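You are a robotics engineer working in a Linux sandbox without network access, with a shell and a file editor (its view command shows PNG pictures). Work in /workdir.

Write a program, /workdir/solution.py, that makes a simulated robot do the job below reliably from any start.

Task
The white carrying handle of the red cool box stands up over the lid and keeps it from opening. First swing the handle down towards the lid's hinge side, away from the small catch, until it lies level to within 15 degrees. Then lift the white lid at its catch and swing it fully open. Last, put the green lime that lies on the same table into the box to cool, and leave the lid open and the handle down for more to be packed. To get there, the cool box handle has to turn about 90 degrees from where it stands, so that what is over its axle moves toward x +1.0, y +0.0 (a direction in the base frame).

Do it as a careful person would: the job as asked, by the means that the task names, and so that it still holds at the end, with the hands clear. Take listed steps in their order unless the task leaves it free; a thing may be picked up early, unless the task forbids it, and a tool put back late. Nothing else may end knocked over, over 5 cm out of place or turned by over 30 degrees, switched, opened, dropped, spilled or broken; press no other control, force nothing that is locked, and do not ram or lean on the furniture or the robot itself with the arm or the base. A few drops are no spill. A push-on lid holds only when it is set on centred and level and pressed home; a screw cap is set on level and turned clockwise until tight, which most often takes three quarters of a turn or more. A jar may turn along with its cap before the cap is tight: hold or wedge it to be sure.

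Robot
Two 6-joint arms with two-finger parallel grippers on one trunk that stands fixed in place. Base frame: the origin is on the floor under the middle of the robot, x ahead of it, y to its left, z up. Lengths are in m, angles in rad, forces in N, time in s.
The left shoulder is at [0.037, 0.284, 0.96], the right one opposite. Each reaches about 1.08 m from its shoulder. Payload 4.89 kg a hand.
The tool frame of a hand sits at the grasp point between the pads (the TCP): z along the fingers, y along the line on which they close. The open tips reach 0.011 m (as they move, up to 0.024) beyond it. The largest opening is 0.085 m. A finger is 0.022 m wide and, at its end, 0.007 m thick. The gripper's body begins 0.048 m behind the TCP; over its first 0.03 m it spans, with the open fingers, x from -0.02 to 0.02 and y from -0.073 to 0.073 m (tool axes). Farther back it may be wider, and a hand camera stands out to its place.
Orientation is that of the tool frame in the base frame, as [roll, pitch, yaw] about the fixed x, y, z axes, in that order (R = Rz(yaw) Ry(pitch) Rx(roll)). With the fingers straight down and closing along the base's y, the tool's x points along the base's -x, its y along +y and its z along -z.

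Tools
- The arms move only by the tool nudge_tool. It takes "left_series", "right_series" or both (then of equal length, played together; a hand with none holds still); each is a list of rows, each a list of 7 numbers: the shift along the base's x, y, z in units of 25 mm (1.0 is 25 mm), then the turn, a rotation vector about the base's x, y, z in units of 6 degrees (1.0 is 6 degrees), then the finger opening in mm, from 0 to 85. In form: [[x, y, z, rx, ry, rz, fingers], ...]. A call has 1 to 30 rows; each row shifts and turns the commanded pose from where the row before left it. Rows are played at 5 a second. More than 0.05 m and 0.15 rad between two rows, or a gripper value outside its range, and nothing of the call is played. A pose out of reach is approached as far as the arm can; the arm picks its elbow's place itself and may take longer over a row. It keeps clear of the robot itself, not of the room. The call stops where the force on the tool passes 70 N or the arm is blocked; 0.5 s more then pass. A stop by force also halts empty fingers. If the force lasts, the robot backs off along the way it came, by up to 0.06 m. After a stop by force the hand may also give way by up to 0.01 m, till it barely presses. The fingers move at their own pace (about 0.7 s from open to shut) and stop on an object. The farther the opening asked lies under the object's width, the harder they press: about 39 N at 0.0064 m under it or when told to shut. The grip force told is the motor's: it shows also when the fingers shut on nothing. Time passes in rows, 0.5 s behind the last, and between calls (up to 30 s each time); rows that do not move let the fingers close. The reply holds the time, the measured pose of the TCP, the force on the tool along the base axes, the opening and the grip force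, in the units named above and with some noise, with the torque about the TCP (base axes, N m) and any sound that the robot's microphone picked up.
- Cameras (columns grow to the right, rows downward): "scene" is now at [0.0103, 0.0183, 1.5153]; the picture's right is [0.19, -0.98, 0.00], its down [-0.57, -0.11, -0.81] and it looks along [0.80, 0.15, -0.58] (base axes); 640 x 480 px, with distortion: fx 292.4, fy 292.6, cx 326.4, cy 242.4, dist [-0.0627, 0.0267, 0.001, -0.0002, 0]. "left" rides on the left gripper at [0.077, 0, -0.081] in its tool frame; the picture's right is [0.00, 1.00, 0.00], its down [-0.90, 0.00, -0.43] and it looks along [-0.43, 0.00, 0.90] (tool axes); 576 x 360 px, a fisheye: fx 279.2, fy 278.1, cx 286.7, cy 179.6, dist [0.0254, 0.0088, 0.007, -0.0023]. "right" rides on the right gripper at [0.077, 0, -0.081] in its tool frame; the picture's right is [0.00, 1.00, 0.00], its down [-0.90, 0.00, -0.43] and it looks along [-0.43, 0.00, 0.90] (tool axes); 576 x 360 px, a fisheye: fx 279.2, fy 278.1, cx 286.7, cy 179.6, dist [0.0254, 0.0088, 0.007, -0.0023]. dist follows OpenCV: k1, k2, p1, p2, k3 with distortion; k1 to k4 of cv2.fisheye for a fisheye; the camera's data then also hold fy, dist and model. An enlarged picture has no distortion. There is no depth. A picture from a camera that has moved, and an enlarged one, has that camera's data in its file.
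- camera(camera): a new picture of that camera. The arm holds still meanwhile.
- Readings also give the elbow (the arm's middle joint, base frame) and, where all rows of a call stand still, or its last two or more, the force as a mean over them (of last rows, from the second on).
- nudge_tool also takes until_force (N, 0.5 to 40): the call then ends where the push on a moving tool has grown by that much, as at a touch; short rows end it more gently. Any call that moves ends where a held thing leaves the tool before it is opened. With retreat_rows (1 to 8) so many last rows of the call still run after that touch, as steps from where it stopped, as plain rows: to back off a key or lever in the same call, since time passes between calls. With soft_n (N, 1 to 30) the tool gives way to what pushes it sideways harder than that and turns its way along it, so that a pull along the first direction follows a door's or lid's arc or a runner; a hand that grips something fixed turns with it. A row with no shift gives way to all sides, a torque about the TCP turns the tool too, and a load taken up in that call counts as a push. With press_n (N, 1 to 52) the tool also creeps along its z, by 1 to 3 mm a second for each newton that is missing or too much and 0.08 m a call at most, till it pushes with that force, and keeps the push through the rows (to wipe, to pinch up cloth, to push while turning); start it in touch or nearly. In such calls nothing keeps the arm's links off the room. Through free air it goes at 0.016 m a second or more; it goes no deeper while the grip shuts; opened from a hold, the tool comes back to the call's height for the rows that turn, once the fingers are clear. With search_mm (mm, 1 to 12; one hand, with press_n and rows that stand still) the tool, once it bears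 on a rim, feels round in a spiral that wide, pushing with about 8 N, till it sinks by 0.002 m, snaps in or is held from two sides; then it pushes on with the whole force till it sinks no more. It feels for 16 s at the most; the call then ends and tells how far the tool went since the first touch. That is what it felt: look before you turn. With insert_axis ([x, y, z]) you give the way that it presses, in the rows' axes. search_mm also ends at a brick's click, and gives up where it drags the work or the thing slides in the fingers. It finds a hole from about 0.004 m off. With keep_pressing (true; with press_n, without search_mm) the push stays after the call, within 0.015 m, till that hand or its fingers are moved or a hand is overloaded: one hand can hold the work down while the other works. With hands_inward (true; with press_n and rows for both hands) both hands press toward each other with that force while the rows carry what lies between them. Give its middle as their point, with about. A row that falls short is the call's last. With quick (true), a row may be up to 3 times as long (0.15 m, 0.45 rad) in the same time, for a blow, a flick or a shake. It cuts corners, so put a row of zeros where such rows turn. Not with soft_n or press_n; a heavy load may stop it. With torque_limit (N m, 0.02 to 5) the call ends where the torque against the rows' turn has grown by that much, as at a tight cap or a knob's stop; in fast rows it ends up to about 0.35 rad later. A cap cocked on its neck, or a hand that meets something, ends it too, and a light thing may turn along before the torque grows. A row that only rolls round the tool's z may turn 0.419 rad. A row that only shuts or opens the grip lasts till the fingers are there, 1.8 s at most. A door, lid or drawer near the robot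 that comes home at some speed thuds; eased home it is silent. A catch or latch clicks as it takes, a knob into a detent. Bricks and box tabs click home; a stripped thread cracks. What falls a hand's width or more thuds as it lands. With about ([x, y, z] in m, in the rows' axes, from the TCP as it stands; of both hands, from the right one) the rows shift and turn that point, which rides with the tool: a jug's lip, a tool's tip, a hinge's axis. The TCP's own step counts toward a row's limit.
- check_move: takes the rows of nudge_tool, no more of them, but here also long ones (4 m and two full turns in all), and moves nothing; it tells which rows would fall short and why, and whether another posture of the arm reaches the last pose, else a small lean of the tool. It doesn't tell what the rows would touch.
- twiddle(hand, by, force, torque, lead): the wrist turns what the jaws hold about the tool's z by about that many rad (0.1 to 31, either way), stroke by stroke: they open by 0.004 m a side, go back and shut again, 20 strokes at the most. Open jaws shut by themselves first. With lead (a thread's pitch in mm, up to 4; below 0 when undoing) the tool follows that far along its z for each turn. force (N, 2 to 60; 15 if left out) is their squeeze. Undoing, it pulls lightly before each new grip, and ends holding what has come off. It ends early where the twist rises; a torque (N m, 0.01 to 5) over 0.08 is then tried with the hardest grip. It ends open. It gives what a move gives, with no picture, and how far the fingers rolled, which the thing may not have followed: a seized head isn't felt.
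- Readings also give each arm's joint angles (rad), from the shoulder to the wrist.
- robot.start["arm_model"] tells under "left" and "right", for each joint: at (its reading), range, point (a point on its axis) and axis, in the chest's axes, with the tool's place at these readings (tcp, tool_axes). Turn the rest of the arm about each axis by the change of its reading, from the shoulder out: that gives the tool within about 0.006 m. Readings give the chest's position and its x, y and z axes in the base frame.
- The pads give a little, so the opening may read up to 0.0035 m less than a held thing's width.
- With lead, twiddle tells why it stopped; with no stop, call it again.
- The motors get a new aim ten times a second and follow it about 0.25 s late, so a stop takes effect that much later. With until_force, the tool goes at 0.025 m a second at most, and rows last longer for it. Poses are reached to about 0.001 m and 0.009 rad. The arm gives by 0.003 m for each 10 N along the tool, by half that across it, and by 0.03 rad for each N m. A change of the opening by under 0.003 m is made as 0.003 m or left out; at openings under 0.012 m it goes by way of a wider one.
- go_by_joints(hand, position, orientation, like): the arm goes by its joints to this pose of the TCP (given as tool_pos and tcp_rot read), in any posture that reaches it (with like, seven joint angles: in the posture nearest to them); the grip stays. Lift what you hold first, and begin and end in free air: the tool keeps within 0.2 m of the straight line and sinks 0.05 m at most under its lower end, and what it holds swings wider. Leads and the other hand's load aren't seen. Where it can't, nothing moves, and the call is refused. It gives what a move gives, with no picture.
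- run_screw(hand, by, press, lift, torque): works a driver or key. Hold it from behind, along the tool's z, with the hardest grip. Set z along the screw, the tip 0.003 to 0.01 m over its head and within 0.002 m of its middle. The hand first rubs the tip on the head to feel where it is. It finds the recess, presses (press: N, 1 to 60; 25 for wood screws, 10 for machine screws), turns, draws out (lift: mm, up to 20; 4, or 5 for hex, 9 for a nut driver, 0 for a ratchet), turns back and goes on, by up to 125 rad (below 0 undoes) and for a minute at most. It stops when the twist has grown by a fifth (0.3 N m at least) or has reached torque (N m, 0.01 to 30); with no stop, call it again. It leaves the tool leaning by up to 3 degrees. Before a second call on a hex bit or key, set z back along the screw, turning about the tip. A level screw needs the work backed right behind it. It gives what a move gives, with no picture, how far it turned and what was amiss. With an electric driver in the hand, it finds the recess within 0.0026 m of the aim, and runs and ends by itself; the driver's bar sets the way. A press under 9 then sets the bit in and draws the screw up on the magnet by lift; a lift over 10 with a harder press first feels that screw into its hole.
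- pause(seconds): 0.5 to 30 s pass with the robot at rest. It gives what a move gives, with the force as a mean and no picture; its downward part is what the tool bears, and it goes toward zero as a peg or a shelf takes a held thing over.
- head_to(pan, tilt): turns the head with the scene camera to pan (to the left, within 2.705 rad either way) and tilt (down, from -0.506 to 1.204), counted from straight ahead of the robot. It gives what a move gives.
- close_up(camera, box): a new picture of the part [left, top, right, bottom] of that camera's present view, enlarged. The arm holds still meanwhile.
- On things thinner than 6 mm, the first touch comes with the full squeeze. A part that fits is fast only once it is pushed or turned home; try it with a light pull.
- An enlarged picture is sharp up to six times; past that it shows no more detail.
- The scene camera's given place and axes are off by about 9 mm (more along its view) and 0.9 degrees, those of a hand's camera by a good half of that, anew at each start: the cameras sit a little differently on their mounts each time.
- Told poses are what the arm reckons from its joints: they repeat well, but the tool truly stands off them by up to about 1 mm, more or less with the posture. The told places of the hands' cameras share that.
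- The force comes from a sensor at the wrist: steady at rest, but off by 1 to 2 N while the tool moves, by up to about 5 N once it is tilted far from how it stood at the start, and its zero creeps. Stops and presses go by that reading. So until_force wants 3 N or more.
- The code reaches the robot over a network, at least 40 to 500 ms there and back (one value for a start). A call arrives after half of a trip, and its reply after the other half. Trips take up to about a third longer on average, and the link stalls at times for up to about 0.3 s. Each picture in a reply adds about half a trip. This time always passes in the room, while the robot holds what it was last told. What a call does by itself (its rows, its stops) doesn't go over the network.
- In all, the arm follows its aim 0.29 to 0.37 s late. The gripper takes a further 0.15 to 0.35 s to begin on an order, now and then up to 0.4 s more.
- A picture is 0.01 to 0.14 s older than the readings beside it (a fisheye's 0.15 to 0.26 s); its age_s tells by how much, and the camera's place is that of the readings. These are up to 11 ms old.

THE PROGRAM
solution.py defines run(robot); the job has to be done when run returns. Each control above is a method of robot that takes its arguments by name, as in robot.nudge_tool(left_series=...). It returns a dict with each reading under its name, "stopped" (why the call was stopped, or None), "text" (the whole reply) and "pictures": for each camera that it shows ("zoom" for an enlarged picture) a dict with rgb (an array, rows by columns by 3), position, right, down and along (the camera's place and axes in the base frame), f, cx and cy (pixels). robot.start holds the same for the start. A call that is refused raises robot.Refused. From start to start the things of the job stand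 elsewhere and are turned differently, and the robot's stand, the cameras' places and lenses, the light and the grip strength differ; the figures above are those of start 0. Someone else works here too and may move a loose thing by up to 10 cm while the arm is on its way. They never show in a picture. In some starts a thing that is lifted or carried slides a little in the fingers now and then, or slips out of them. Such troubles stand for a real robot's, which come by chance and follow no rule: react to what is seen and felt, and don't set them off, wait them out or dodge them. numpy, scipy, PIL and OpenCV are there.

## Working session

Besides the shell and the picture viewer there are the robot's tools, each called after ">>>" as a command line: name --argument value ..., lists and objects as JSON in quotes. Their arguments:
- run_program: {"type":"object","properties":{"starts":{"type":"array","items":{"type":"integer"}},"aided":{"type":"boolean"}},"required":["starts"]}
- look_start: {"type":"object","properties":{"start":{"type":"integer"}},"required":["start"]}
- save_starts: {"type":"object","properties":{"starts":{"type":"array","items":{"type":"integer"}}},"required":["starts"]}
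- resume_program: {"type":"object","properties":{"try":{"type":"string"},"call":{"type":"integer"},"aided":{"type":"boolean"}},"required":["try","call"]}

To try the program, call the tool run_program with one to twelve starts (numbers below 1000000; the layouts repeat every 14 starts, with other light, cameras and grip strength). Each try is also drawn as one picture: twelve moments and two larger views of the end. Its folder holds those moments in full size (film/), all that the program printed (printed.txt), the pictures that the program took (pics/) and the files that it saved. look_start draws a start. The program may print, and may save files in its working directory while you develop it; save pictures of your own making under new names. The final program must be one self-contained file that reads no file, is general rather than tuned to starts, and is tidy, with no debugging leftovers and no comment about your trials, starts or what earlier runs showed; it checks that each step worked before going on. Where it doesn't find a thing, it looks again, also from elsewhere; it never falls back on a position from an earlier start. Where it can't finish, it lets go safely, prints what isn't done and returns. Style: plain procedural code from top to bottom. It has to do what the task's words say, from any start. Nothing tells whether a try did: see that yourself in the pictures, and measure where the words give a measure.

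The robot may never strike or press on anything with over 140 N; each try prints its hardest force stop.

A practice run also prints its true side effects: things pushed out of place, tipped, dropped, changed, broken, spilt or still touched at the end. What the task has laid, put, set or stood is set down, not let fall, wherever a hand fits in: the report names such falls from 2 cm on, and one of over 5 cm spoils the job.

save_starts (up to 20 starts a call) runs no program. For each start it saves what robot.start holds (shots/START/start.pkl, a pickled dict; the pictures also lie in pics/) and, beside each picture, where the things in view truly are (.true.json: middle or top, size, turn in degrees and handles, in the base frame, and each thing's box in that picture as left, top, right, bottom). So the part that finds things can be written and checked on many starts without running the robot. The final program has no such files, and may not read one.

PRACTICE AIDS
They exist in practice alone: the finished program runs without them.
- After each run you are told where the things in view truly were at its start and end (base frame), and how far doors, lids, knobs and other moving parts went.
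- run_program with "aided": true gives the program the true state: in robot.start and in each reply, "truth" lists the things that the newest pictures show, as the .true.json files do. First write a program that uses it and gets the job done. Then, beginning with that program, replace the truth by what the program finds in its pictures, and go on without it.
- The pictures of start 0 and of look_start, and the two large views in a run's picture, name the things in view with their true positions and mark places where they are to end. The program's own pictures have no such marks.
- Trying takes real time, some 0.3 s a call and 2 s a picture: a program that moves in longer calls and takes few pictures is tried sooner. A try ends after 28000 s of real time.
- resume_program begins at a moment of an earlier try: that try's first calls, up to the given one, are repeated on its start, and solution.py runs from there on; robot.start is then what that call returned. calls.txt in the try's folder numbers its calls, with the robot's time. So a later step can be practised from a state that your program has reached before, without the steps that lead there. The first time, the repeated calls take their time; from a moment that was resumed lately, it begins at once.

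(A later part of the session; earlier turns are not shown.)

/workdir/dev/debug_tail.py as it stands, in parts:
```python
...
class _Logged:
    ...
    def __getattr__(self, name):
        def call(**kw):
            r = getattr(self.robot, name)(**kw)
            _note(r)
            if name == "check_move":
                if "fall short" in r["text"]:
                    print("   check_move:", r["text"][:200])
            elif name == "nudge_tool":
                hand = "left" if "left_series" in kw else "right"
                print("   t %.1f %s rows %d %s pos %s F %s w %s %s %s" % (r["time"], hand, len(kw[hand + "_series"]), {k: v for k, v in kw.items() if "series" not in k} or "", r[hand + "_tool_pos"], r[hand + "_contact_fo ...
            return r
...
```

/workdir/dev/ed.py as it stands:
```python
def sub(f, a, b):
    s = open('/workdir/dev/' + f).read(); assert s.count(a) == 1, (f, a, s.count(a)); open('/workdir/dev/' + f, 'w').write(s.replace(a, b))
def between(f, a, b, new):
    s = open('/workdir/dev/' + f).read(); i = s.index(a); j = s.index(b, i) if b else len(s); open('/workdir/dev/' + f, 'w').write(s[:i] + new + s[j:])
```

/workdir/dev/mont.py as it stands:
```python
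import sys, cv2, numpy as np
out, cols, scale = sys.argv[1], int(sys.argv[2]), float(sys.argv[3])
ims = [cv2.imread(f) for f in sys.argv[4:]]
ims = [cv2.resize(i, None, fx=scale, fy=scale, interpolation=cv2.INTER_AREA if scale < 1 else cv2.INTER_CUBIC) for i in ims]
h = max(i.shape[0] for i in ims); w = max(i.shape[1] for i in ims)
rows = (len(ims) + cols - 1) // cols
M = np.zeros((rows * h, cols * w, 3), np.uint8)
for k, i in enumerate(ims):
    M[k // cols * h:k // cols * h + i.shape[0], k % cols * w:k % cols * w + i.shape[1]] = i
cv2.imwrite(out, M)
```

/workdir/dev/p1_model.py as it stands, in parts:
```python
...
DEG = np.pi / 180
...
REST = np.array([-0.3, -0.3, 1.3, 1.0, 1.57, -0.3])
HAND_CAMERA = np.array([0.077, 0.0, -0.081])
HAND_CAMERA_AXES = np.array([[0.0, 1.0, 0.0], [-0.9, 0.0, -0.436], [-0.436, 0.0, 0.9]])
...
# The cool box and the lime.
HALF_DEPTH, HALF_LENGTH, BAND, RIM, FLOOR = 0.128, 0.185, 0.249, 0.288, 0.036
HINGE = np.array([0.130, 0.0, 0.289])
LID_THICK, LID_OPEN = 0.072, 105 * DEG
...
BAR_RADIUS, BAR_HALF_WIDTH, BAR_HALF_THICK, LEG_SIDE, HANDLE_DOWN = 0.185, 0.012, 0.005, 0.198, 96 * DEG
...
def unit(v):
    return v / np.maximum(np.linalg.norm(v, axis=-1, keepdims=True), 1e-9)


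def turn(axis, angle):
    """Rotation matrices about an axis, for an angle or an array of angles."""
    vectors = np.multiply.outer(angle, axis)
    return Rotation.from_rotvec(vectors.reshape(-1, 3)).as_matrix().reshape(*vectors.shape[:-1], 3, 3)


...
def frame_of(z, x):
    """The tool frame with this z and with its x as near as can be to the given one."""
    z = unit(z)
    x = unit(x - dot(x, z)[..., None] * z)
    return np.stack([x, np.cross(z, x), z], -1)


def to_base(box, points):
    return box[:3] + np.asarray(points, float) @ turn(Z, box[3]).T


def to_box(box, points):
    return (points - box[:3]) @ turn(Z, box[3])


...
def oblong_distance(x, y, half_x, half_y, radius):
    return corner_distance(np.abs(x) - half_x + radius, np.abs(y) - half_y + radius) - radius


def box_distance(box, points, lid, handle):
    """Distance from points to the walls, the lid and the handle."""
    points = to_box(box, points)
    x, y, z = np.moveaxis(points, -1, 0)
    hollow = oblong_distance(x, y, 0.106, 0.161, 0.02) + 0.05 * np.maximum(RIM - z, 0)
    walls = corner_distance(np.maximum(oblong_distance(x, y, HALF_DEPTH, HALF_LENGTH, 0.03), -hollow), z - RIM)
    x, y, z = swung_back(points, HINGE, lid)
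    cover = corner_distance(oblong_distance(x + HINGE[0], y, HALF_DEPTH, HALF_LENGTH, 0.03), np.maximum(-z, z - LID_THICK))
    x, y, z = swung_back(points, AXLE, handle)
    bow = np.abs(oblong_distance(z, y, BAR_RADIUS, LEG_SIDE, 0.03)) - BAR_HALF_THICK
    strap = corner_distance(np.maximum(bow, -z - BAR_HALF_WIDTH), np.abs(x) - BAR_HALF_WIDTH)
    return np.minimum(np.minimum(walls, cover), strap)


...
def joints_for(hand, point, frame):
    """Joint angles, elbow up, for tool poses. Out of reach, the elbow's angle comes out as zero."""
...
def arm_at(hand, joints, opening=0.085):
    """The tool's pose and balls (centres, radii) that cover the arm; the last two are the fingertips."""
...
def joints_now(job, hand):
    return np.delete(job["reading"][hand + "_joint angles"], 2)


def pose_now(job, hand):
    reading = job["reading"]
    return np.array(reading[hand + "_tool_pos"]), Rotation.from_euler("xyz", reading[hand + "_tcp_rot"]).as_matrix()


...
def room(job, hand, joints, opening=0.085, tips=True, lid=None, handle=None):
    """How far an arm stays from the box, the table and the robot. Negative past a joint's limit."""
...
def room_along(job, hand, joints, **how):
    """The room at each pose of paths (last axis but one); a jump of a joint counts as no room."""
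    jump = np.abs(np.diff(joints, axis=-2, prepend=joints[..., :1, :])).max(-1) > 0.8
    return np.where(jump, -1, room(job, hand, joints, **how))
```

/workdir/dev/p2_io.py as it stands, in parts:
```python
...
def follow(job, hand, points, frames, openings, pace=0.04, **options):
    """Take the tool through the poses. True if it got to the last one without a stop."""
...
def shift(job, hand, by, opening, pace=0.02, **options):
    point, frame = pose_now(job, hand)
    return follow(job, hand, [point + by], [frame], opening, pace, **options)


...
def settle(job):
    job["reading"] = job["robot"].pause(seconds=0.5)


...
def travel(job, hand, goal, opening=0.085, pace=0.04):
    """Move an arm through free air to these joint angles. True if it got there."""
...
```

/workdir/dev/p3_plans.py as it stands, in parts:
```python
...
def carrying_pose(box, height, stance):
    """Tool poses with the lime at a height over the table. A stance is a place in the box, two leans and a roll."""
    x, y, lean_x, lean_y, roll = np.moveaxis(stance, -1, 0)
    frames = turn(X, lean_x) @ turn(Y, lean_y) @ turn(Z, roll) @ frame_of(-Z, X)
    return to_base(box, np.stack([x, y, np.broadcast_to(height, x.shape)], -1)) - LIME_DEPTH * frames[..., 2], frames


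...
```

```bash
cd /workdir; sed -i 's/"chest", "head pan", "stopped in"/"chest", "head pan", "stopped in", "right joints allow", "left joints allow"/' dev/debug_tail.py; sed 's/\["\(right\|left\) joints allow[^"]*"\]//' runs/008_start0/printed.txt | cut -c1-260; tail -25 runs/008_start0/calls.txt | cut -c1-200
```

```text
guess_box -> True err(mm, box axes) [-6.2 -2.5 -1.3] yaw 1.28 deg, sd [50. 50. 50.]   (0.3s)
fit_box -> 0.9956236323851203 err(mm, box axes) [-3.  -5.7 -2.5] yaw -0.03 deg, sd [3.  2.9 3.7]   (0.2s)
   t 3.8 left rows 6  pos [0.3902, 0.3814, 1.3354] F [0.4, -0.4, 0.1] w 0.0852  
   t 7.1 right rows 13  pos [0.3902, -0.3815, 1.3363] F [0.4, -0.2, 0.0] w 0.0852  
   t 9.7 left rows 9  pos [0.3496, 0.1854, 1.1424] F [0.7, 0.5, 0.3] w 0.0852  
look_at -> left    (0.0s)
fit_box -> 1.0 err(mm, box axes) [-2.9 -4.2  1.6] yaw -0.02 deg, sd [2.4 2.5 2.4]   (0.1s)
catch_shows -> False    (0.0s)
   t 18.0 left rows 30  pos [0.7006, 0.2047, 1.2099] F [0.0, -0.1, -0.2] w 0.0852  
   t 19.6 left rows 4  pos [0.7907, 0.2316, 1.1423] F [0.2, 0.1, -0.1] w 0.0852  
look_at -> left    (0.1s)
fit_box -> 0.9584775086505191 err(mm, box axes) [-0.6  1.2  0.1] yaw -0.02 deg, sd [0.5 0.8 2.3]   (0.1s)
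catch_shows -> False  (np.float32(80.98312), np.float32(76.24631))  (0.0s)
survey False
   t 26.7 left rows 24  pos [0.391, 0.3822, 1.3353] F [0.4, 0.7, 0.1] w 0.0852  
handle plan left [(0.0, 1, 0, 16, np.float64(0.014986001224260671))]
   t 32.5 left rows 24  pos [0.5801, 0.2159, 1.2493] F [-0.5, -0.3, -0.4] w 0.0852  
fit_box -> 0.9735973597359736 err(mm, box axes) [ 0.4 -1.   0.8] yaw -0.04 deg, sd [0.7 1.1 2.1]   (0.1s)
box_moved -> False  (np.float64(0.9735973597359736), array([-0.0002,  0.0002, -0.0001]), array([0.0007, 0.0011, 0.001 ])) {'cool box handle': 0.0, 'cool box lid': -0.0} (0.1s)
   t 45.4 left rows 30 {'until_force': 12} pos [0.727, 0.2275, 1.1319] F [-0.2, -1.0, 0.7] w 0.0852  
   t 56.6 left rows 23 {'until_force': 12} pos [0.8043, 0.2266, 1.0116] F [-0.8, -0.7, -0.1] w 0.0852  
   t 63.3 left rows 30  pos [0.5569, 0.3796, 1.301] F [-0.1, 0.1, 0.4] w 0.0852  
   t 67.0 left rows 15  pos [0.3901, 0.3811, 1.3359] F [-0.2, 0.1, 0.5] w 0.0852  
   t 70.6 right rows 14  pos [0.6053, -0.1216, 1.0552] F [-6.1, -1.3, -0.7] w 0.0852  
look_at -> right    (0.0s)
handle_lies_level -> True  (array([0., 0., 0., 0., 0., 0., 0., 0., 0., 0., 0., 0.], dtype=float32), array([1., 1., 1., 1., 1., 1., 1., 1., 1., 1., 1., 1.], dtype=float32)) {'cool box handle': -96.0, 'cool box lid': -0.0} (0.0s)
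handle True
   t 75.2 right rows 14  pos [0.3897, -0.3811, 1.3356] F [0.5, -0.3, -0.5] w 0.0852  
lid plan left [-1.    0.    0.03  1.05  1.85] [np.float64(0.025289126207196942)]
   t 81.7 left rows 24  pos [0.3723, 0.194, 1.0472] F [1.8, -0.5, 1.5] w 0.034  
fit_box -> 0.832258064516129 err(mm, box axes) [0.1 0.  3.5] yaw -0.08 deg, sd [0.8 1.  0.7]   (0.2s)
box_moved -> False  (np.float64(0.832258064516129), array([-0.0005,  0.0013, -0.0002]), array([0.0008, 0.001 , 0.0009])) {'cool box handle': -96.0, 'cool box lid': -0.0} (0.2s)
   t 84.6 left rows 5 {'until_force': 5} pos [0.4149, 0.1939, 1.045] F [1.3, -0.1, 1.4] w 0.034  
   t 87.0 left rows 11 {'until_force': 3.5} pos [0.4263, 0.1936, 1.0451] F [1.3, -0.2, 2.0] w 0.034 stopped in row 9 (left hand): the force on the tool changed by as much as was asked; the commanded pose now lies on the row's line, as far along as the tool got
   t 87.9 left rows 1  pos [0.4242, 0.1933, 1.0451] F [2.1, 0.0, 1.4] w 0.034  
   t 90.2 left rows 12 {'until_force': 3.5} pos [0.424, 0.1929, 1.0333] F [2.4, -0.3, 3.3] w 0.0343 stopped in row 9 (left hand): the force on the tool changed by as much as was asked; the commanded pose now lies on the row's line, as far along as the tool got
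felt 0.011403261778160895 0.01179999999999981
touch error 0.0007605742655925409 -0.0005833652732349925
   t 104.6 left rows 30 {'until_force': 14} pos [0.6099, 0.1915, 1.2912] F [0.6, 1.0, 0.7] w 0.0332  
   t 112.6 left rows 15 {'until_force': 14} pos [0.7765, 0.188, 1.289] F [0.2, 0.4, 1.2] w 0.0423  
   t 113.7 left rows 2  pos [0.7568, 0.1884, 1.3242] F [1.0, 0.5, 0.8] w 0.0423  
   t 119.2 left rows 24  pos [0.3898, 0.382, 1.3357] F [0.5, 0.0, -0.1] w 0.0852  
rim_shows -> True  (np.int64(24), np.int64(8), 32) {'cool box handle': -96.0, 'cool box lid': 105.0} (0.0s)
lid True
see_lime -> (array([ 0.6495, -0.2995,  0.773 ]), np.float64(-2.412818521840723)) err(mm) [-4.5 -2.5 -0. ] heading 12 [(np.float64(-2.38), array([ 0.649, -0.3  ,  0.773]), array([0.05, 0.06]), np.float64(0.57)), (np.float64(-2.34), array([ 0.65 , -0.299,  0.773
   t 125.9 right rows 24  pos [0.6488, -0.2994, 0.921] F [0.3, -0.8, -0.2] w 0.0852  
see_lime -> (array([ 0.6507, -0.2963,  0.773 ]), np.float64(-2.868475894477008)) err(mm) [-3.3  0.7 -0. ] heading -14 [(np.float64(-2.72), array([ 0.651, -0.296,  0.773]), array([0.052, 0.058]), np.float64(0.7)), (np.float64(-2.67), array([ 0.651, -0.296,  0.7
   t 129.2 right rows 7  pos [0.6514, -0.2962, 0.921] F [-0.3, 0.3, 0.1] w 0.0852  
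see_lime -> (array([ 0.6521, -0.2963,  0.773 ]), np.float64(-2.777550828355524)) err(mm) [-1.9  0.7 -0. ] heading -9 [(np.float64(-2.65), array([ 0.652, -0.296,  0.773]), array([0.052, 0.058]), np.float64(0.72)), (np.float64(-2.64), array([ 0.652, -0.296,  0.7
   t 134.2 right rows 4 {'until_force': 8} pos [0.6521, -0.2962, 0.8404] F [-0.2, -0.5, 0.2] w 0.0852  
see_lime -> (array([ 0.6516, -0.2951,  0.773 ]), np.float64(-2.641148158164538)) err(mm) [-2.4  1.9 -0. ] heading -1 [(np.float64(-2.81), array([ 0.652, -0.295,  0.773]), array([0.051, 0.057]), np.float64(0.61)), (np.float64(-2.69), array([ 0.651, -0.295,  0.7
   t 138.4 right rows 3 {'until_force': 8} pos [0.6509, -0.2956, 0.7809] F [-1.2, 0.2, 0.2] w 0.0852  
see_lime -> (array([ 0.6504, -0.2948,  0.773 ]), np.float64(-2.3994837894596373)) err(mm) [-3.6  2.2 -0. ] heading 13 [(np.float64(-3.01), array([ 0.65 , -0.295,  0.773]), array([0.05 , 0.053]), np.float64(0.59)), (np.float64(-2.76), array([ 0.65 , -0.295,  0.
   t 141.8 right rows 1  pos [0.6512, -0.2952, 0.7818] F [-1.2, 0.0, 3.0] w 0.0411  
   t 143.9 right rows 7  pos [0.6511, -0.2955, 0.8508] F [0.0, -0.3, -1.5] w 0.0411  
   t 150.7 right rows 30  pos [0.5661, 0.1303, 1.1261] F [0.6, -0.7, -0.7] w 0.0411  
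   t 151.9 right rows 3  pos [0.5433, 0.1755, 1.1256] F [-0.5, -0.6, -0.7] w 0.0411  
fit_box -> 0.65 err(mm, box axes) [ 0.1 -1.4 -0.5] yaw 0.34 deg, sd [1.  1.1 0.5]   (0.3s)
box_moved -> False  (np.float64(0.65), array([ 0.0007, -0.0001,  0.0012]), array([0.001 , 0.0011, 0.0008])) {'cool box handle': -96.0, 'cool box lid': 105.0} (0.4s)
   t 164.5 right rows 27 {'until_force': 8} pos [0.5631, 0.2132, 0.8523] F [2.4, 0.4, 0.1] w 0.0411  
   t 168.0 right rows 14 {'until_force': 3.5} pos [0.5593, 0.216, 0.8198] F [2.1, -0.1, -1.1] w 0.0411  ["right joints allow a turn about the tool's z of: [3.316, -2.793]", 'the right forearm leant on something, up to 33 N', 'hardest press of base, trunk or ar
release 0.007069709509916033 [-0.0184  0.025   0.0703]
   t 169.4 right rows 1  pos [0.5587, 0.217, 0.8194] F [2.1, 0.0, -0.3] w 0.0627  ["right joints allow a turn about the tool's z of: [3.316, -2.793]", 'the right forearm leant on something, up to 37 N', 'hardest press of base, trunk or arm so far: 37 N']
   t 176.1 right rows 30  pos [0.5417, 0.1732, 1.118] F [-0.4, -0.1, -1.2] w 0.0627  ["right joints allow a turn about the tool's z of: [3.316, -2.793]", 'the right forearm leant on something, up to 34 N', 'hardest press of base, trunk or arm so far: 37 N']
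see_lime -> (array([0.56  , 0.2007, 0.809 ]), np.float64(-2.1354813428394603)) err(mm) [-3.  -3.3  9. ] heading -2 [(np.float64(-2.29), array([0.56 , 0.201, 0.809]), array([0.04 , 0.051]), np.float64(0.74)), (np.float64(-1.93), array([0.56 , 0.201, 0.809]), ar
lime True
   t 181.7 right rows 24  pos [0.3906, -0.3816, 1.3361] F [0.4, 0.0, -0.3] w 0.0852  ["right joints allow a turn about the tool's z of: [3.316, -2.618]", 'hardest press of base, trunk or arm so far: 37 N']
65 129.2 s nudge_tool
66 130.3 s pause
67 130.3 s camera
68 134.2 s nudge_tool
69 135.3 s pause
70 135.3 s camera
71 138.4 s nudge_tool
72 139.5 s pause
73 139.5 s camera
74 141.8 s nudge_tool
75 143.9 s nudge_tool
76 144.0 s check_move
77 150.7 s nudge_tool
78 151.9 s nudge_tool
79 152.0 s camera
80 152.1 s camera
81 152.2 s camera
82 152.6 s check_move
83 164.5 s nudge_tool
84 168.0 s nudge_tool
85 169.4 s nudge_tool
86 176.1 s nudge_tool
87 176.2 s camera
88 176.3 s check_move
89 181.7 s nudge_tool
```

View /workdir/runs/008_start0/film.png

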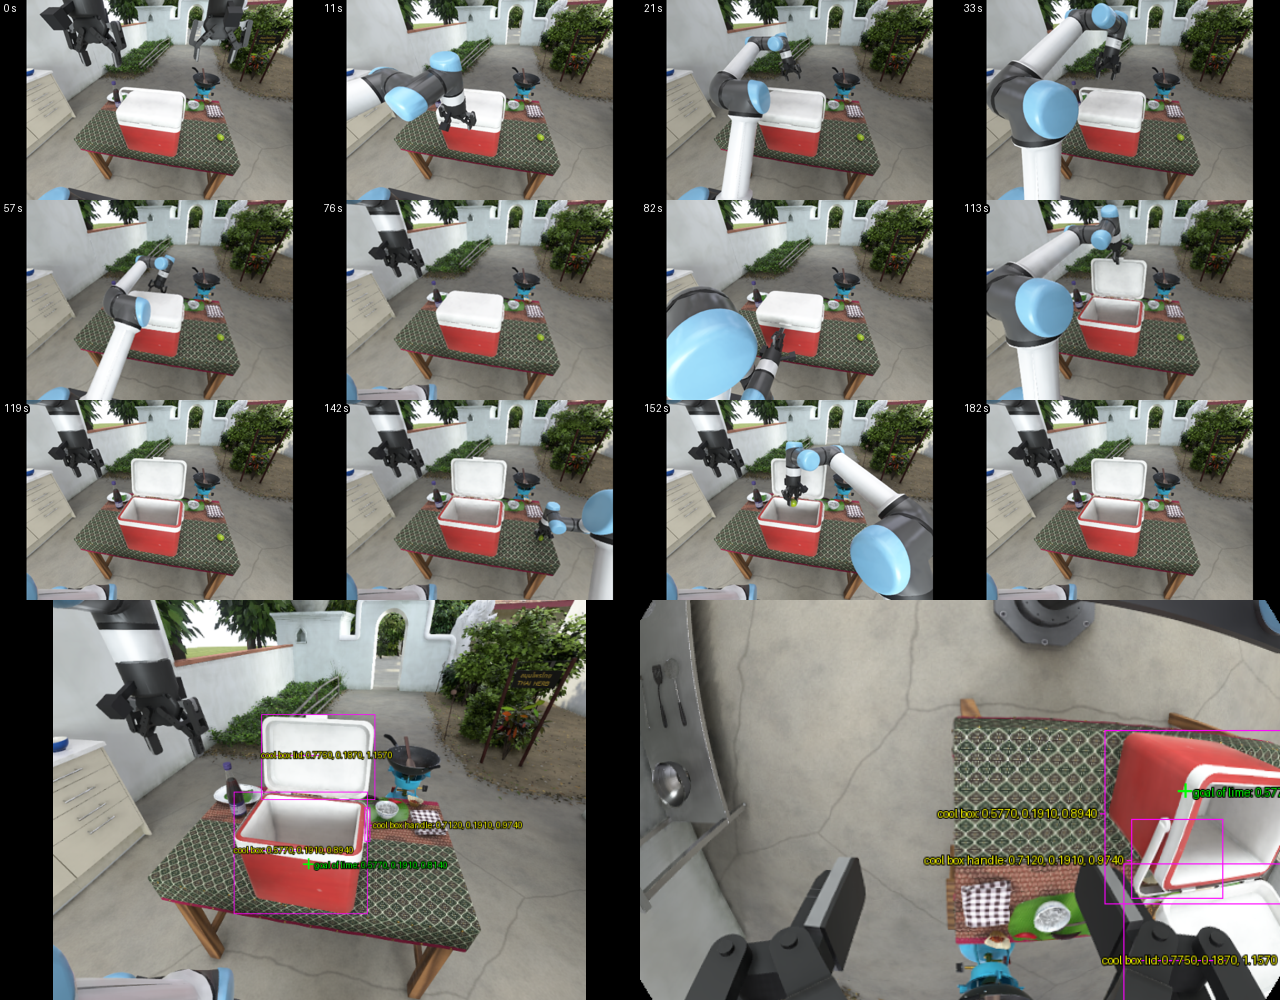

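```bash
cd /workdir/dev; cat > x.sh <<'E'
#!/bin/bash
# build an experiment: library + given file as run()
cd /workdir/dev
cat p[1-5]_*.py $1 > ../solution.py
E
chmod +x x.sh; cat > e5.py <<'E'


def run(robot):
    for w in (58, 55, 52, 49, 46):
        r = robot.nudge_tool(right_series=[[0, 0, 0, 0, 0, 0, w]])
        print(w, r["right_gripper_width"], r["right_grasp_force"], r["right_contact_force"], r["time"])
    r = robot.nudge_tool(right_series=[[0, 0, 0.4, 0, 0, 0, w]] * 5)
    print(w, r["right_gripper_width"], r["right_grasp_force"], r["right_contact_force"], r["time"])
    print(robot.pause(seconds=3)["text"])
E
./x.sh e5.py
```

```text
(no output)
```

>>> resume_program --try "008_start0" --call 73

```text
start 0: the program ran to its end; ended at 152 s after 7 calls; force stops 0; side effects: lime is still touched; picture: runs/009_start0/film.png
truly, at the start (base frame, m): cool box handle middle [0.576, 0.195, 1.124], turned to 0.0 degrees (shut -96.0, open 96.0); cool box lid middle [0.575, 0.192, 1.075], turned to -0.0 degrees (shut 0.0, open 105.0); lime middle [0.654, -0.297, 0.773], turned -150.0 degrees; cool box middle [0.576, 0.192, 0.894], turned -91.0 degrees
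truly, at the end (base frame, m): cool box handle middle [0.713, 0.192, 0.974], turned to -96.0 degrees (shut -96.0, open 96.0); cool box lid middle [0.776, 0.189, 1.157], turned to 105.0 degrees (shut 0.0, open 105.0); lime middle [0.655, -0.294, 0.821], turned -153.0 degrees; cool box middle [0.578, 0.192, 0.894], turned -91.0 degrees; checked towel middle [0.971, -0.299, 0.762], its own corners [[0.885, -0.237, 0.753], [0.882, -0.249, 0.759], [0.876, -0.253, 0.764], [0.895, -0.237, 0.769]], 28% lying open; sugar bowl middle [1.003, -0.104, 0.778], turned -97.0 degrees; palm syrup cup middle [0.912, 0.054, 0.77], turned -110.0 degrees
truly, parts that move: cool box handle turns from -96 (shut) to 96 (open) degrees: 0 at the start, -96 to 0 on the way, -96 at the end; cool box lid turns from 0 (shut) to 105 (open) degrees: -0 at the start, -0 to 105 on the way, 105 at the end
58 0.058 0.2 [-0.9, 0.2, 0.4] 141.0
55 0.0553 0.1 [-1.0, 0.3, 0.1] 142.5
52 0.052 0.1 [-0.9, 0.3, 0.3] 144.0
49 0.0491 0.1 [-0.8, 0.2, 0.2] 145.4
46 0.0467 1.6 [-0.9, 0.1, 0.5] 146.9
46 0.0467 1.4 [-0.2, -0.9, -0.8] 148.6
time: 152.1
left_tool_pos: [0.3898, 0.3816, 1.3359]
left_tcp_rot: [-3.14, 0.0, -3.138]
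left_contact_force: [0.5, 0.3, 0.3]
left_mean force: [0.44, 0.14, 0.22]
left_moment: [-0.06, 0.07, 0.0]
left_gripper_width: 0.0852
left_grasp_force: 0.0
left_joint angles: [-0.302, -0.3, 0.0, 1.3, 0.998, 1.569, -0.298]
left_elbow: [-0.058, 0.3761, 1.3659]
right_tool_pos: [0.6515, -0.2953, 0.8309]
right_tcp_rot: [3.141, -0.002, -2.867]
right_contact_force: [0.0, -0.9, -1.0]
right_mean force: [-0.02, -0.82, -0.92]
right_moment: [0.12, -0.02, 0.02]
right_gripper_width: 0.0467
right_grasp_force: 1.2
right_joint angles: [-0.016, 0.487, 0.0, 1.819, 2.302, 1.573, -0.29]
right_elbow: [0.259, -0.416, 1.3361]
chest position: [-0.0, -0.0001, 0.96]
chest axes: [[1.0, 0.0, 0.0], [0.0, 1.0, 0.0], [0.0, 0.0, 1.0]]
head pan, tilt: [0.188, 0.623]
```

```bash
cd /workdir/dev; cat > e5.py <<'E'


def run(robot):
    for w in (49, 46, 52, 45, 52, 44, 52, 43):
        r = robot.nudge_tool(right_series=[[0, 0, 0, 0, 0, 0, w]])
        print(w, r["right_gripper_width"], r["right_grasp_force"], r["right_contact_force"], r["time"])
        r = robot.pause(seconds=0.5)
        print("   ", r["right_gripper_width"], r["right_grasp_force"])
    r = robot.nudge_tool(right_series=[[0, 0, 0.4, 0, 0, 0, w]] * 5)
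    print(w, r["right_gripper_width"], r["right_grasp_force"], r["right_contact_force"], r["time"])
    r = robot.pause(seconds=20)
    print("   ", r["right_gripper_width"], r["right_grasp_force"])
E
./x.sh e5.py
```

```text
(no output)
```

>>> resume_program --try "008_start0" --call 73

```text
start 0: the program ran to its end; ended at 182 s after 18 calls; force stops 0; side effects: lime is still touched; picture: runs/010_start0/film.png
truly, at the start (base frame, m): cool box handle middle [0.576, 0.195, 1.124], turned to 0.0 degrees (shut -96.0, open 96.0); cool box lid middle [0.575, 0.192, 1.075], turned to -0.0 degrees (shut 0.0, open 105.0); lime middle [0.654, -0.297, 0.773], turned -150.0 degrees; cool box middle [0.576, 0.192, 0.894], turned -91.0 degrees
truly, at the end (base frame, m): cool box handle middle [0.713, 0.192, 0.974], turned to -96.0 degrees (shut -96.0, open 96.0); cool box lid middle [0.776, 0.189, 1.157], turned to 105.0 degrees (shut 0.0, open 105.0); lime middle [0.654, -0.295, 0.822], turned -153.0 degrees; cool box middle [0.578, 0.192, 0.894], turned -91.0 degrees; checked towel middle [0.971, -0.299, 0.762], its own corners [[0.885, -0.237, 0.753], [0.882, -0.249, 0.759], [0.876, -0.253, 0.764], [0.895, -0.237, 0.769]], 28% lying open; sugar bowl middle [1.003, -0.104, 0.778], turned -97.0 degrees; palm syrup cup middle [0.912, 0.054, 0.77], turned -110.0 degrees
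truly, parts that move: cool box handle turns from -96 (shut) to 96 (open) degrees: 0 at the start, -96 to 0 on the way, -96 at the end; cool box lid turns from 0 (shut) to 105 (open) degrees: -0 at the start, -0 to 105 on the way, 105 at the end
49 0.0491 0.2 [-0.8, 0.0, 0.3] 141.0
    0.0491 0.0
46 0.0467 1.4 [-0.9, 0.1, 0.3] 143.5
    0.0467 1.2
52 0.0524 0.0 [-0.8, 0.4, 0.1] 145.8
    0.0524 0.0
45 0.0479 0.0 [-0.8, 0.1, 0.3] 148.9
    0.0464 2.7
52 0.052 0.0 [-0.8, 0.4, 0.3] 151.2
    0.052 0.2
44 0.0461 5.0 [-0.9, 0.5, 0.8] 153.7
    0.0461 4.8
52 0.0524 0.1 [-0.6, 0.3, 0.4] 156.0
    0.0524 0.1
43 0.0456 6.3 [-1.0, 0.0, 0.8] 158.3
    0.0456 6.3
43 0.0456 6.3 [0.2, -0.4, -1.3] 161.1
    0.0456 6.4
```

```bash
cd /workdir/dev; cat > e5.py <<'E'


def run(robot):
    for w in (49, 46, 43, 40, 37):
        r = robot.nudge_tool(right_series=[[0, 0, 0, 0, 0, 0, w]])
        print(w, r["right_gripper_width"], r["right_grasp_force"], r["right_contact_force"], r["time"])
        r = robot.pause(seconds=0.5)
        print("   ", r["right_gripper_width"], r["right_grasp_force"])
    r = robot.nudge_tool(right_series=[[0, 0, 0.4, 0, 0, 0, w]] * 5)
    print(w, r["right_gripper_width"], r["right_grasp_force"], r["right_contact_force"], r["time"])
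    r = robot.pause(seconds=30)
    print("   ", r["right_gripper_width"], r["right_grasp_force"])
E
./x.sh e5.py
```

```text
(no output)
```

>>> resume_program --try "008_start0" --call 73

```text
start 0: the program ran to its end; ended at 185 s after 12 calls; force stops 0; side effects: lime is still touched; picture: runs/011_start0/film.png
truly, at the start (base frame, m): cool box handle middle [0.576, 0.195, 1.124], turned to 0.0 degrees (shut -96.0, open 96.0); cool box lid middle [0.575, 0.192, 1.075], turned to -0.0 degrees (shut 0.0, open 105.0); lime middle [0.654, -0.297, 0.773], turned -150.0 degrees; cool box middle [0.576, 0.192, 0.894], turned -91.0 degrees
truly, at the end (base frame, m): cool box handle middle [0.713, 0.192, 0.974], turned to -96.0 degrees (shut -96.0, open 96.0); cool box lid middle [0.776, 0.189, 1.157], turned to 105.0 degrees (shut 0.0, open 105.0); lime middle [0.654, -0.295, 0.822], turned -153.0 degrees; cool box middle [0.578, 0.192, 0.894], turned -91.0 degrees; checked towel middle [0.971, -0.299, 0.762], its own corners [[0.885, -0.237, 0.753], [0.882, -0.249, 0.759], [0.876, -0.253, 0.764], [0.895, -0.237, 0.769]], 28% lying open; sugar bowl middle [1.003, -0.104, 0.778], turned -97.0 degrees; palm syrup cup middle [0.912, 0.054, 0.77], turned -110.0 degrees
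truly, parts that move: cool box handle turns from -96 (shut) to 96 (open) degrees: 0 at the start, -96 to 0 on the way, -96 at the end; cool box lid turns from 0 (shut) to 105 (open) degrees: -0 at the start, -0 to 105 on the way, 105 at the end
49 0.0491 0.0 [-0.8, 0.2, 0.4] 141.0
    0.0491 0.0
46 0.0467 1.4 [-0.8, 0.2, 0.5] 143.6
    0.0467 1.2
43 0.0456 8.9 [-0.8, 0.4, 0.3] 146.6
    0.0456 8.6
40 0.0444 18.4 [-1.3, 0.4, 0.7] 148.9
    0.0444 18.4
37 0.0432 23.2 [-1.2, 0.5, 2.8] 151.8
    0.0432 22.9
37 0.0432 23.2 [-0.2, -0.1, -2.0] 154.5
    0.0432 22.9
```

```bash
cd /workdir/dev; cat > e6.py <<'E'


def run(robot):
    print(robot.start["text"])
    job = {"robot": robot, "reading": robot.start, "state": np.r_[0.577, 0.191, 0.75, -1 * DEG, np.zeros(18)], "spread": np.eye(22), "lid": LID_OPEN, "handle": HANDLE_DOWN}
    target = to_base(job["state"], [-0.05, -0.12, RIM + 0.02])
    for eye in ([0.25, 0.22, 1.09], [0.3, 0.05, 1.08]):
        eye = np.array(eye)
        along = unit(target - eye)
        best = None
        for a in np.arange(0, 360, 15) * DEG:
            right = frame_of(along, Z) @ turn(Z, a)[:, 0]
            frame = np.stack([right, np.cross(along, right), along], -1) @ HAND_CAMERA_AXES
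            q = joints_for("left", eye - frame @ HAND_CAMERA, frame)
            g = room(job, "left", q)
            if best is None or g > best[0]:
                best = g, q
        print(best)
        if best[0] > 0.01 and travel(job, "left", best[1]):
            settle(job)
            robot.camera(camera="left")
            robot.close_up(camera="left", box=[188, 100, 388, 260])
    robot.close_up(camera="scene", box=[220, 200, 460, 400])
E
./x.sh e6.py
```

```text
(no output)
```

>>> resume_program --try "008_start0" --call 84

```text
start 0: the program ran to its end; ended at 177 s after 11 calls; force stops 0; side effects: lime broken; lime is still touched; cool box is still touched; picture: runs/012_start0/film.png
truly, at the start (base frame, m): cool box handle middle [0.576, 0.195, 1.124], turned to 0.0 degrees (shut -96.0, open 96.0); cool box lid middle [0.575, 0.192, 1.075], turned to -0.0 degrees (shut 0.0, open 105.0); lime middle [0.654, -0.297, 0.773], turned -150.0 degrees; cool box middle [0.576, 0.192, 0.894], turned -91.0 degrees
truly, at the end (base frame, m): cool box lid middle [0.775, 0.188, 1.157], turned to 105.0 degrees (shut 0.0, open 105.0); lime middle [0.559, 0.217, 0.811], turned -109.0 degrees; cool box middle [0.577, 0.191, 0.894], turned -91.0 degrees
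truly, parts that move: cool box handle turns from -96 (shut) to 96 (open) degrees: 0 at the start, -96 to 0 on the way, -96 at the end; cool box lid turns from 0 (shut) to 105 (open) degrees: -0 at the start, -0 to 105 on the way, 105 at the end
time: 168.0
left_tool_pos: [0.3895, 0.3815, 1.3359]
left_tcp_rot: [-3.14, 0.0, -3.138]
left_contact_force: [-0.4, 0.0, 0.1]
left_moment: [0.02, -0.08, 0.0]
left_gripper_width: 0.0852
left_grasp_force: 0.0
left_joint angles: [-0.302, -0.3, 0.0, 1.3, 0.998, 1.569, -0.298]
left_elbow: [-0.0578, 0.3761, 1.3659]
right_tool_pos: [0.5592, 0.2157, 0.82]
right_tcp_rot: [3.14, -0.25, -2.124]
right_contact_force: [2.1, -0.1, -1.1]
right_moment: [-0.02, 0.28, -0.05]
right_gripper_width: 0.0411
right_grasp_force: 35.9
right_joint angles: [0.757, 1.087, 0.0, 0.686, 1.532, 1.634, -0.253]
right_elbow: [0.3289, -0.1557, 1.1569]
right joints allow a turn about the tool's z of: [3.316, -2.793]
the right forearm leant on something, up to 33 N
chest position: [-0.0002, -0.0002, 0.96]
chest axes: [[1.0, 0.0, 0.0003], [0.0, 1.0, 0.0001], [-0.0003, -0.0001, 1.0]]
head pan, tilt: [0.188, 0.623]
hardest press of base, trunk or arm so far: 33 N
(array(0.06841633), array([ 0.41974349, -0.6541561 ,  2.61159247,  2.99154738,  1.61997318,
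       -0.2749066 ]))
(array(0.02490016), array([ 0.75386554, -0.09294401,  2.37737674,  3.29022302,  2.09700388,
        0.90440088]))
```

```bash
cd /workdir; ls runs/012_start0/pics | grep png | tail -6; cd dev; cat > /tmp/t.py <<'E'
exec(open('p1_model.py').read())
np.set_printoptions(precision=4, suppress=True, linewidth=200)
box = np.array([0.577, 0.191, 0.75, -1 * DEG])
q = np.array([0.757, 1.087, 0.686, 1.532, 1.634, -0.253])
p, f, c, r = arm_at('right', q)
print(p)
d = box_distance(box, c, LID_OPEN, HANDLE_DOWN) - r
for k in range(len(r)): print(k, to_box(box, c[k]), r[k], round(d[k] * 1000, 1))
E
python3 /tmp/t.py | head -42; cd ..; python3 dev/mont.py /tmp/m.png 3 0.9 $(ls runs/012_start0/pics/*.png | tail -5)
```

```text
109_left.png
110_zoom.png
115_left.png
116_zoom.png
117_zoom.png
[0.5598 0.2155 0.8206]
0 [-0.6028 -0.5213  0.21  ] 0.056 533.8
1 [-0.5579 -0.4774  0.2429] 0.056 475.7
2 [-0.5131 -0.4336  0.2759] 0.056 413.9
3 [-0.4683 -0.3897  0.3088] 0.056 353.0
4 [-0.4235 -0.3459  0.3418] 0.056 295.5
5 [-0.3787 -0.302   0.3747] 0.056 243.7
6 [-0.3338 -0.2582  0.4077] 0.056 201.0
7 [-0.2863 -0.3068  0.4077] 0.058 185.3
8 [-0.2373 -0.3568  0.4077] 0.058 188.3
9 [-0.2373 -0.3568  0.4077] 0.04 206.3
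10 [-0.2194 -0.3386  0.4024] 0.04 181.9
11 [-0.2014 -0.3204  0.3972] 0.04 157.9
12 [-0.1834 -0.3021  0.3919] 0.04 134.5
13 [-0.1654 -0.2839  0.3867] 0.04 111.9
14 [-0.1475 -0.2656  0.3814] 0.04 90.6
15 [-0.1295 -0.2474  0.3762] 0.04 71.1
16 [-0.1115 -0.2292  0.3709] 0.04 54.6
17 [-0.0935 -0.2109  0.3657] 0.04 41.9
18 [-0.0756 -0.1927  0.3605] 0.04 32.9
19 [-0.0576 -0.1745  0.3552] 0.04 27.2
20 [-0.0396 -0.1562  0.35  ] 0.04 22.1
21 [-0.0217 -0.138   0.3447] 0.04 21.2
22 [-0.0037 -0.1197  0.3395] 0.04 26.0
23 [ 0.0143 -0.1015  0.3342] 0.04 35.3
24 [ 0.0323 -0.0833  0.329 ] 0.04 44.3
25 [ 0.0463 -0.0976  0.329 ] 0.04 32.4
26 [ 0.0316 -0.0826  0.329 ] 0.04 45.0
27 [ 0.0169 -0.0675  0.329 ] 0.04 58.1
28 [ 0.0022 -0.0525  0.329 ] 0.04 71.6
29 [-0.0125 -0.0375  0.329 ] 0.04 62.1
30 [-0.0272 -0.0225  0.329 ] 0.04 48.8
31 [-0.0419 -0.0075  0.329 ] 0.04 36.1
32 [-0.0565  0.0075  0.329 ] 0.04 24.2
33 [-0.0635  0.0007  0.3313] 0.04 20.7
34 [-0.0482  0.0157  0.3261] 0.04 29.2
35 [-0.0329  0.0306  0.3208] 0.04 40.1
36 [-0.0177  0.0455  0.3156] 0.04 52.5
37 [-0.0024  0.0605  0.3103] 0.04 63.0
38 [0.0129 0.0754 0.3051] 0.04 47.3
39 [0.0154 0.0797 0.3245] 0.04 49.2
40 [0.0126 0.0749 0.3027] 0.04 47.3
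```

View /tmp/m.png

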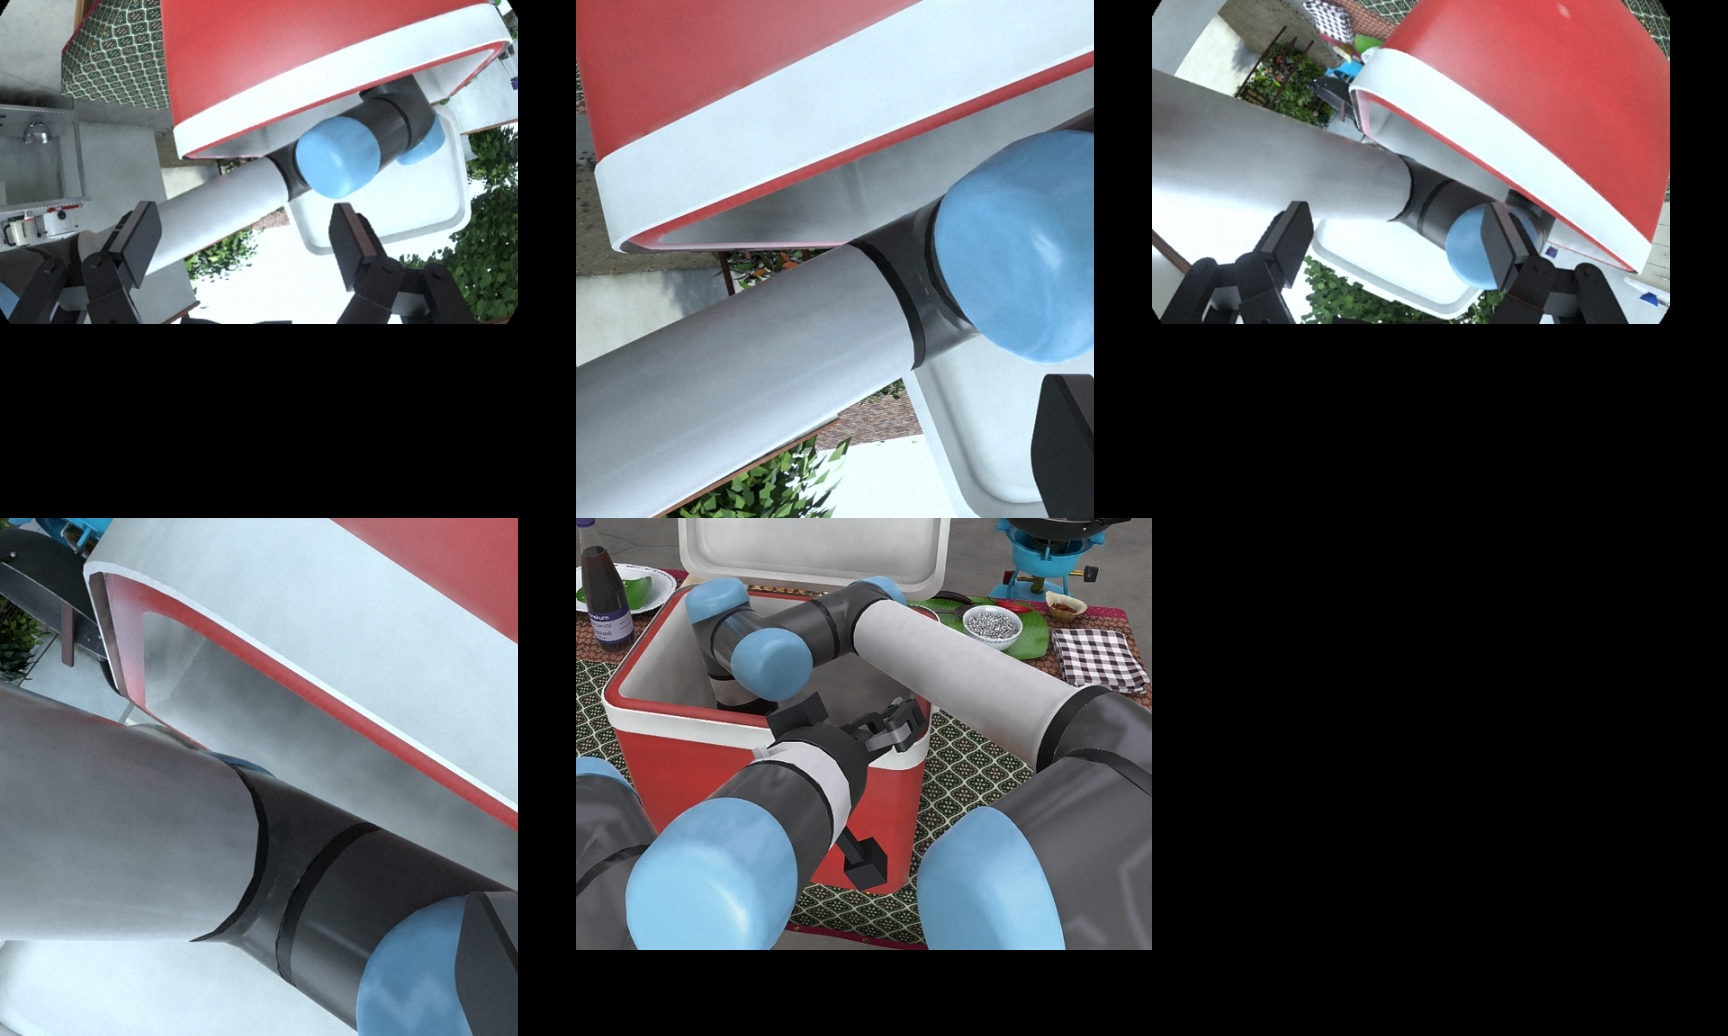

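```bash
cd /workdir/dev; sed -n 50,62p ../runs/008_start0/calls.txt; cat > e6.py <<'E'


def run(robot):
    np.set_printoptions(precision=4, suppress=True)
    job = {"robot": robot, "reading": robot.start, "state": np.r_[0.5775, 0.192, 0.75, -0.95 * DEG, np.zeros(18)], "spread": np.eye(22), "lid": LID_OPEN, "handle": HANDLE_DOWN}
    settle(job)
    B = turn(Z, job["state"][3])
    frame = B @ frame_of(-Z, -X)
    hand = "left"
    def go(p):
        return follow(job, hand, [to_base(job["state"], p) + 0.024 * Z], [frame], 0.0, 0.03, until_force=None) if 0 else follow(job, hand, [to_base(job["state"], p) + 0.024 * Z], [frame], 0.0, 0.03)
    def probe(p, d, dist):
        go(p)
        shift(job, hand, dist * B @ np.array(d, float), 0.0, 0.002, until_force=3.5)
        print(p, d, "tip", to_box(job["state"], pose_now(job, hand)[0] - 0.024 * Z), job["reading"]["stopped"] is not None, [l for l in job["reading"]["text"].split("\n") if "leant" in l])
        go(p)
    go([-0.1, 0, 0.36])
    for x, y in ((-0.118, 0), (-0.09, 0), (-0.145, 0), (0, 0.173), (0, 0.148), (0, -0.173), (0, -0.148), (-0.11, -0.165)):
        probe([x, y, 0.325], [0, 0, -1], 0.05)
    go([0, 0, 0.33])
    for d, p in (([-1, 0, 0], [-0.07, 0, 0.275]), ([0, 1, 0], [0, 0.125, 0.275]), ([0, -1, 0], [0, -0.125, 0.275])):
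        probe(p, d, 0.045)
    go([0, 0, 0.33])
E
./x.sh e6.py
```

```text
50 87.0 s nudge_tool
51 87.9 s nudge_tool
52 90.2 s nudge_tool
53 104.6 s nudge_tool
54 112.6 s nudge_tool
55 113.7 s nudge_tool
56 113.7 s check_move
57 119.2 s nudge_tool
58 119.2 s camera
59 120.3 s camera
60 120.5 s check_move
61 125.9 s nudge_tool
62 127.0 s pause
```

>>> resume_program --try "008_start0" --call 58

```text
start 0: the program ran to its end; ended at 207 s after 37 calls; force stops 0; side effects: none; picture: runs/013_start0/film.png
truly, at the start (base frame, m): cool box handle middle [0.576, 0.195, 1.124], turned to 0.0 degrees (shut -96.0, open 96.0); cool box lid middle [0.575, 0.192, 1.075], turned to -0.0 degrees (shut 0.0, open 105.0); lime middle [0.654, -0.297, 0.773], turned -150.0 degrees; cool box middle [0.576, 0.192, 0.894], turned -91.0 degrees
truly, at the end (base frame, m): cool box handle middle [0.713, 0.192, 0.974], turned to -96.0 degrees (shut -96.0, open 96.0); cool box lid middle [0.776, 0.188, 1.157], turned to 105.0 degrees (shut 0.0, open 105.0); lime middle [0.654, -0.297, 0.773], turned -150.0 degrees; cool box middle [0.578, 0.191, 0.894], turned -91.0 degrees; water cup middle [0.868, 0.197, 0.774], turned -122.0 degrees
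truly, parts that move: cool box handle turns from -96 (shut) to 96 (open) degrees: 0 at the start, -96 to 0 on the way, -96 at the end; cool box lid turns from 0 (shut) to 105 (open) degrees: -0 at the start, -0 to 105 on the way, 105 at the end
[-0.118, 0, 0.325] [0, 0, -1] tip [-0.1179  0.0005  0.2882] True []
[-0.09, 0, 0.325] [0, 0, -1] tip [-0.0896  0.0003  0.2758] False []
[-0.145, 0, 0.325] [0, 0, -1] tip [-0.1447 -0.0005  0.2759] False []
[0, 0.173, 0.325] [0, 0, -1] tip [0.0001 0.1724 0.2881] True []
[0, 0.148, 0.325] [0, 0, -1] tip [-0.      0.1468  0.2786] True []
[0, -0.173, 0.325] [0, 0, -1] tip [-0.     -0.1726  0.2882] True []
[0, -0.148, 0.325] [0, 0, -1] tip [-0.0001 -0.1489  0.2819] True []
[-0.11, -0.165, 0.325] [0, 0, -1] tip [-0.1098 -0.1646  0.2881] True []
[-0.07, 0, 0.275] [-1, 0, 0] tip [-0.0907 -0.0006  0.2743] True []
[0, 0.125, 0.275] [0, 1, 0] tip [-0.      0.1464  0.2746] True []
[0, -0.125, 0.275] [0, -1, 0] tip [-0.0002 -0.1465  0.2751] True []
```

```bash
cd /workdir/dev; python3 - <<'E'
from ed import *
sub('p1_model.py', "oblong_distance(x, y, 0.106, 0.161, 0.02) + 0.05 * np.maximum(RIM - z, 0)", "oblong_distance(x, y, 0.102, 0.156, 0.02) + 0.03 * np.maximum(RIM - z, 0)")
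sub('p1_model.py', "0.128, 0.185, 0.249, 0.288, 0.036", "0.128, 0.185, 0.249, 0.288, 0.027")
E
cat > e7.py <<'E'


def run(robot):
    import pickle
    np.set_printoptions(precision=4, suppress=True, linewidth=200)
    job = {"robot": robot, "reading": robot.start, "state": np.r_[0.5775, 0.192, 0.75, -0.95 * DEG, np.zeros(18)], "spread": np.eye(22), "lid": LID_OPEN, "handle": HANDLE_DOWN}
    settle(job)
    box = job["state"][:4]
    rng = np.random.default_rng(1)
    events = []
    for hand in ("right", "left"):
        S = np.c_[rng.uniform(-0.07, 0.07, 6000), rng.uniform(-0.12, 0.12, 6000), rng.uniform(-0.4, 0.4, (6000, 2)), rng.uniform(0, 6.28, 6000)]
        H = np.arange(0.37, 0.05, -0.01)
        picks = {}
        for s in S:
            p, f = carrying_pose(box, H, np.tile(s, (len(H), 1)))
            q = joints_for(hand, p, f)
            if q[:, 2].min() < 0.3:
                continue
            _, _, c, r = arm_at(hand, q, 0.0)
            d = box_distance(box, c, LID_OPEN, HANDLE_DOWN) - r
            arm = d[:, :42].min(1)
            if arm.min() > 0.0:
                continue
            k = np.argmax(arm < 0.0)
            if k < 5 or d[:k + 1, 42:].min() < 0.02 or room_along(job, hand, q[:k - 3], opening=0.0).min() < 0.02:
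                continue
            ball = np.argmin(d[k, :42])
            if to_box(box, c[k, ball])[2] < RIM + 0.03:
                continue
            group = np.searchsorted([18, 20, 22, 25, 27, 31, 34, 38], ball, side="right")
            picks.setdefault(group, []).append((s, H[np.argmax(arm < 0.05)], ball))
        print(hand, {g: len(v) for g, v in picks.items()})
        for g in sorted(picks):
            for s, h, ball in picks[g][:2]:
                top = carrying_pose(box, 0.37, s)
                if not travel(job, hand, joints_for(hand, *top), 0.0):
                    print("no travel"); continue
                p, f = carrying_pose(box, h + 0.005, s)
                follow(job, hand, [p], [f], 0.0, 0.03)
                settle(job)
                p0 = pose_now(job, hand)[0]
                for n in range(1, 22):
                    r = job["reading"] = robot.nudge_tool(**{hand + "_series": [[0, 0, -0.12, 0, 0, 0, 0]]})
                    e = pose_now(job, hand)[0] - (p0 - 0.003 * n * Z)
                    txt = [l for l in r["text"].split("\n") if "leant" in l]
                    if txt or np.linalg.norm(e) > 0.003 or r["stopped"]:
                        break
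                q = joints_now(job, hand)
                _, _, c, rr = arm_at(hand, q, 0.0)
                d = box_distance(box, c, LID_OPEN, HANDLE_DOWN) - rr
                shift(job, hand, 0.03 * Z, 0.0)
                follow(job, hand, [top[0]], [top[1]], 0.0, 0.04)
                t = robot.camera(camera="scene").get("truth")
                t = {x["name"]: x for x in (t["things"] if isinstance(t, dict) else t)}
                print(hand, g, ball, "n", n, "nearest", np.argmin(d), round(d.min() * 1000, 1), "err", e, txt, r["stopped"], r[hand + "_contact_force"], t.get("cool box", {}).get("centre"))
                events.append((hand, q, e, txt, t.get("cool box")))
        travel(job, hand, REST)
    pickle.dump(events, open("events.pkl", "wb"))
E
./x.sh e7.py
```

```text
(no output)
```

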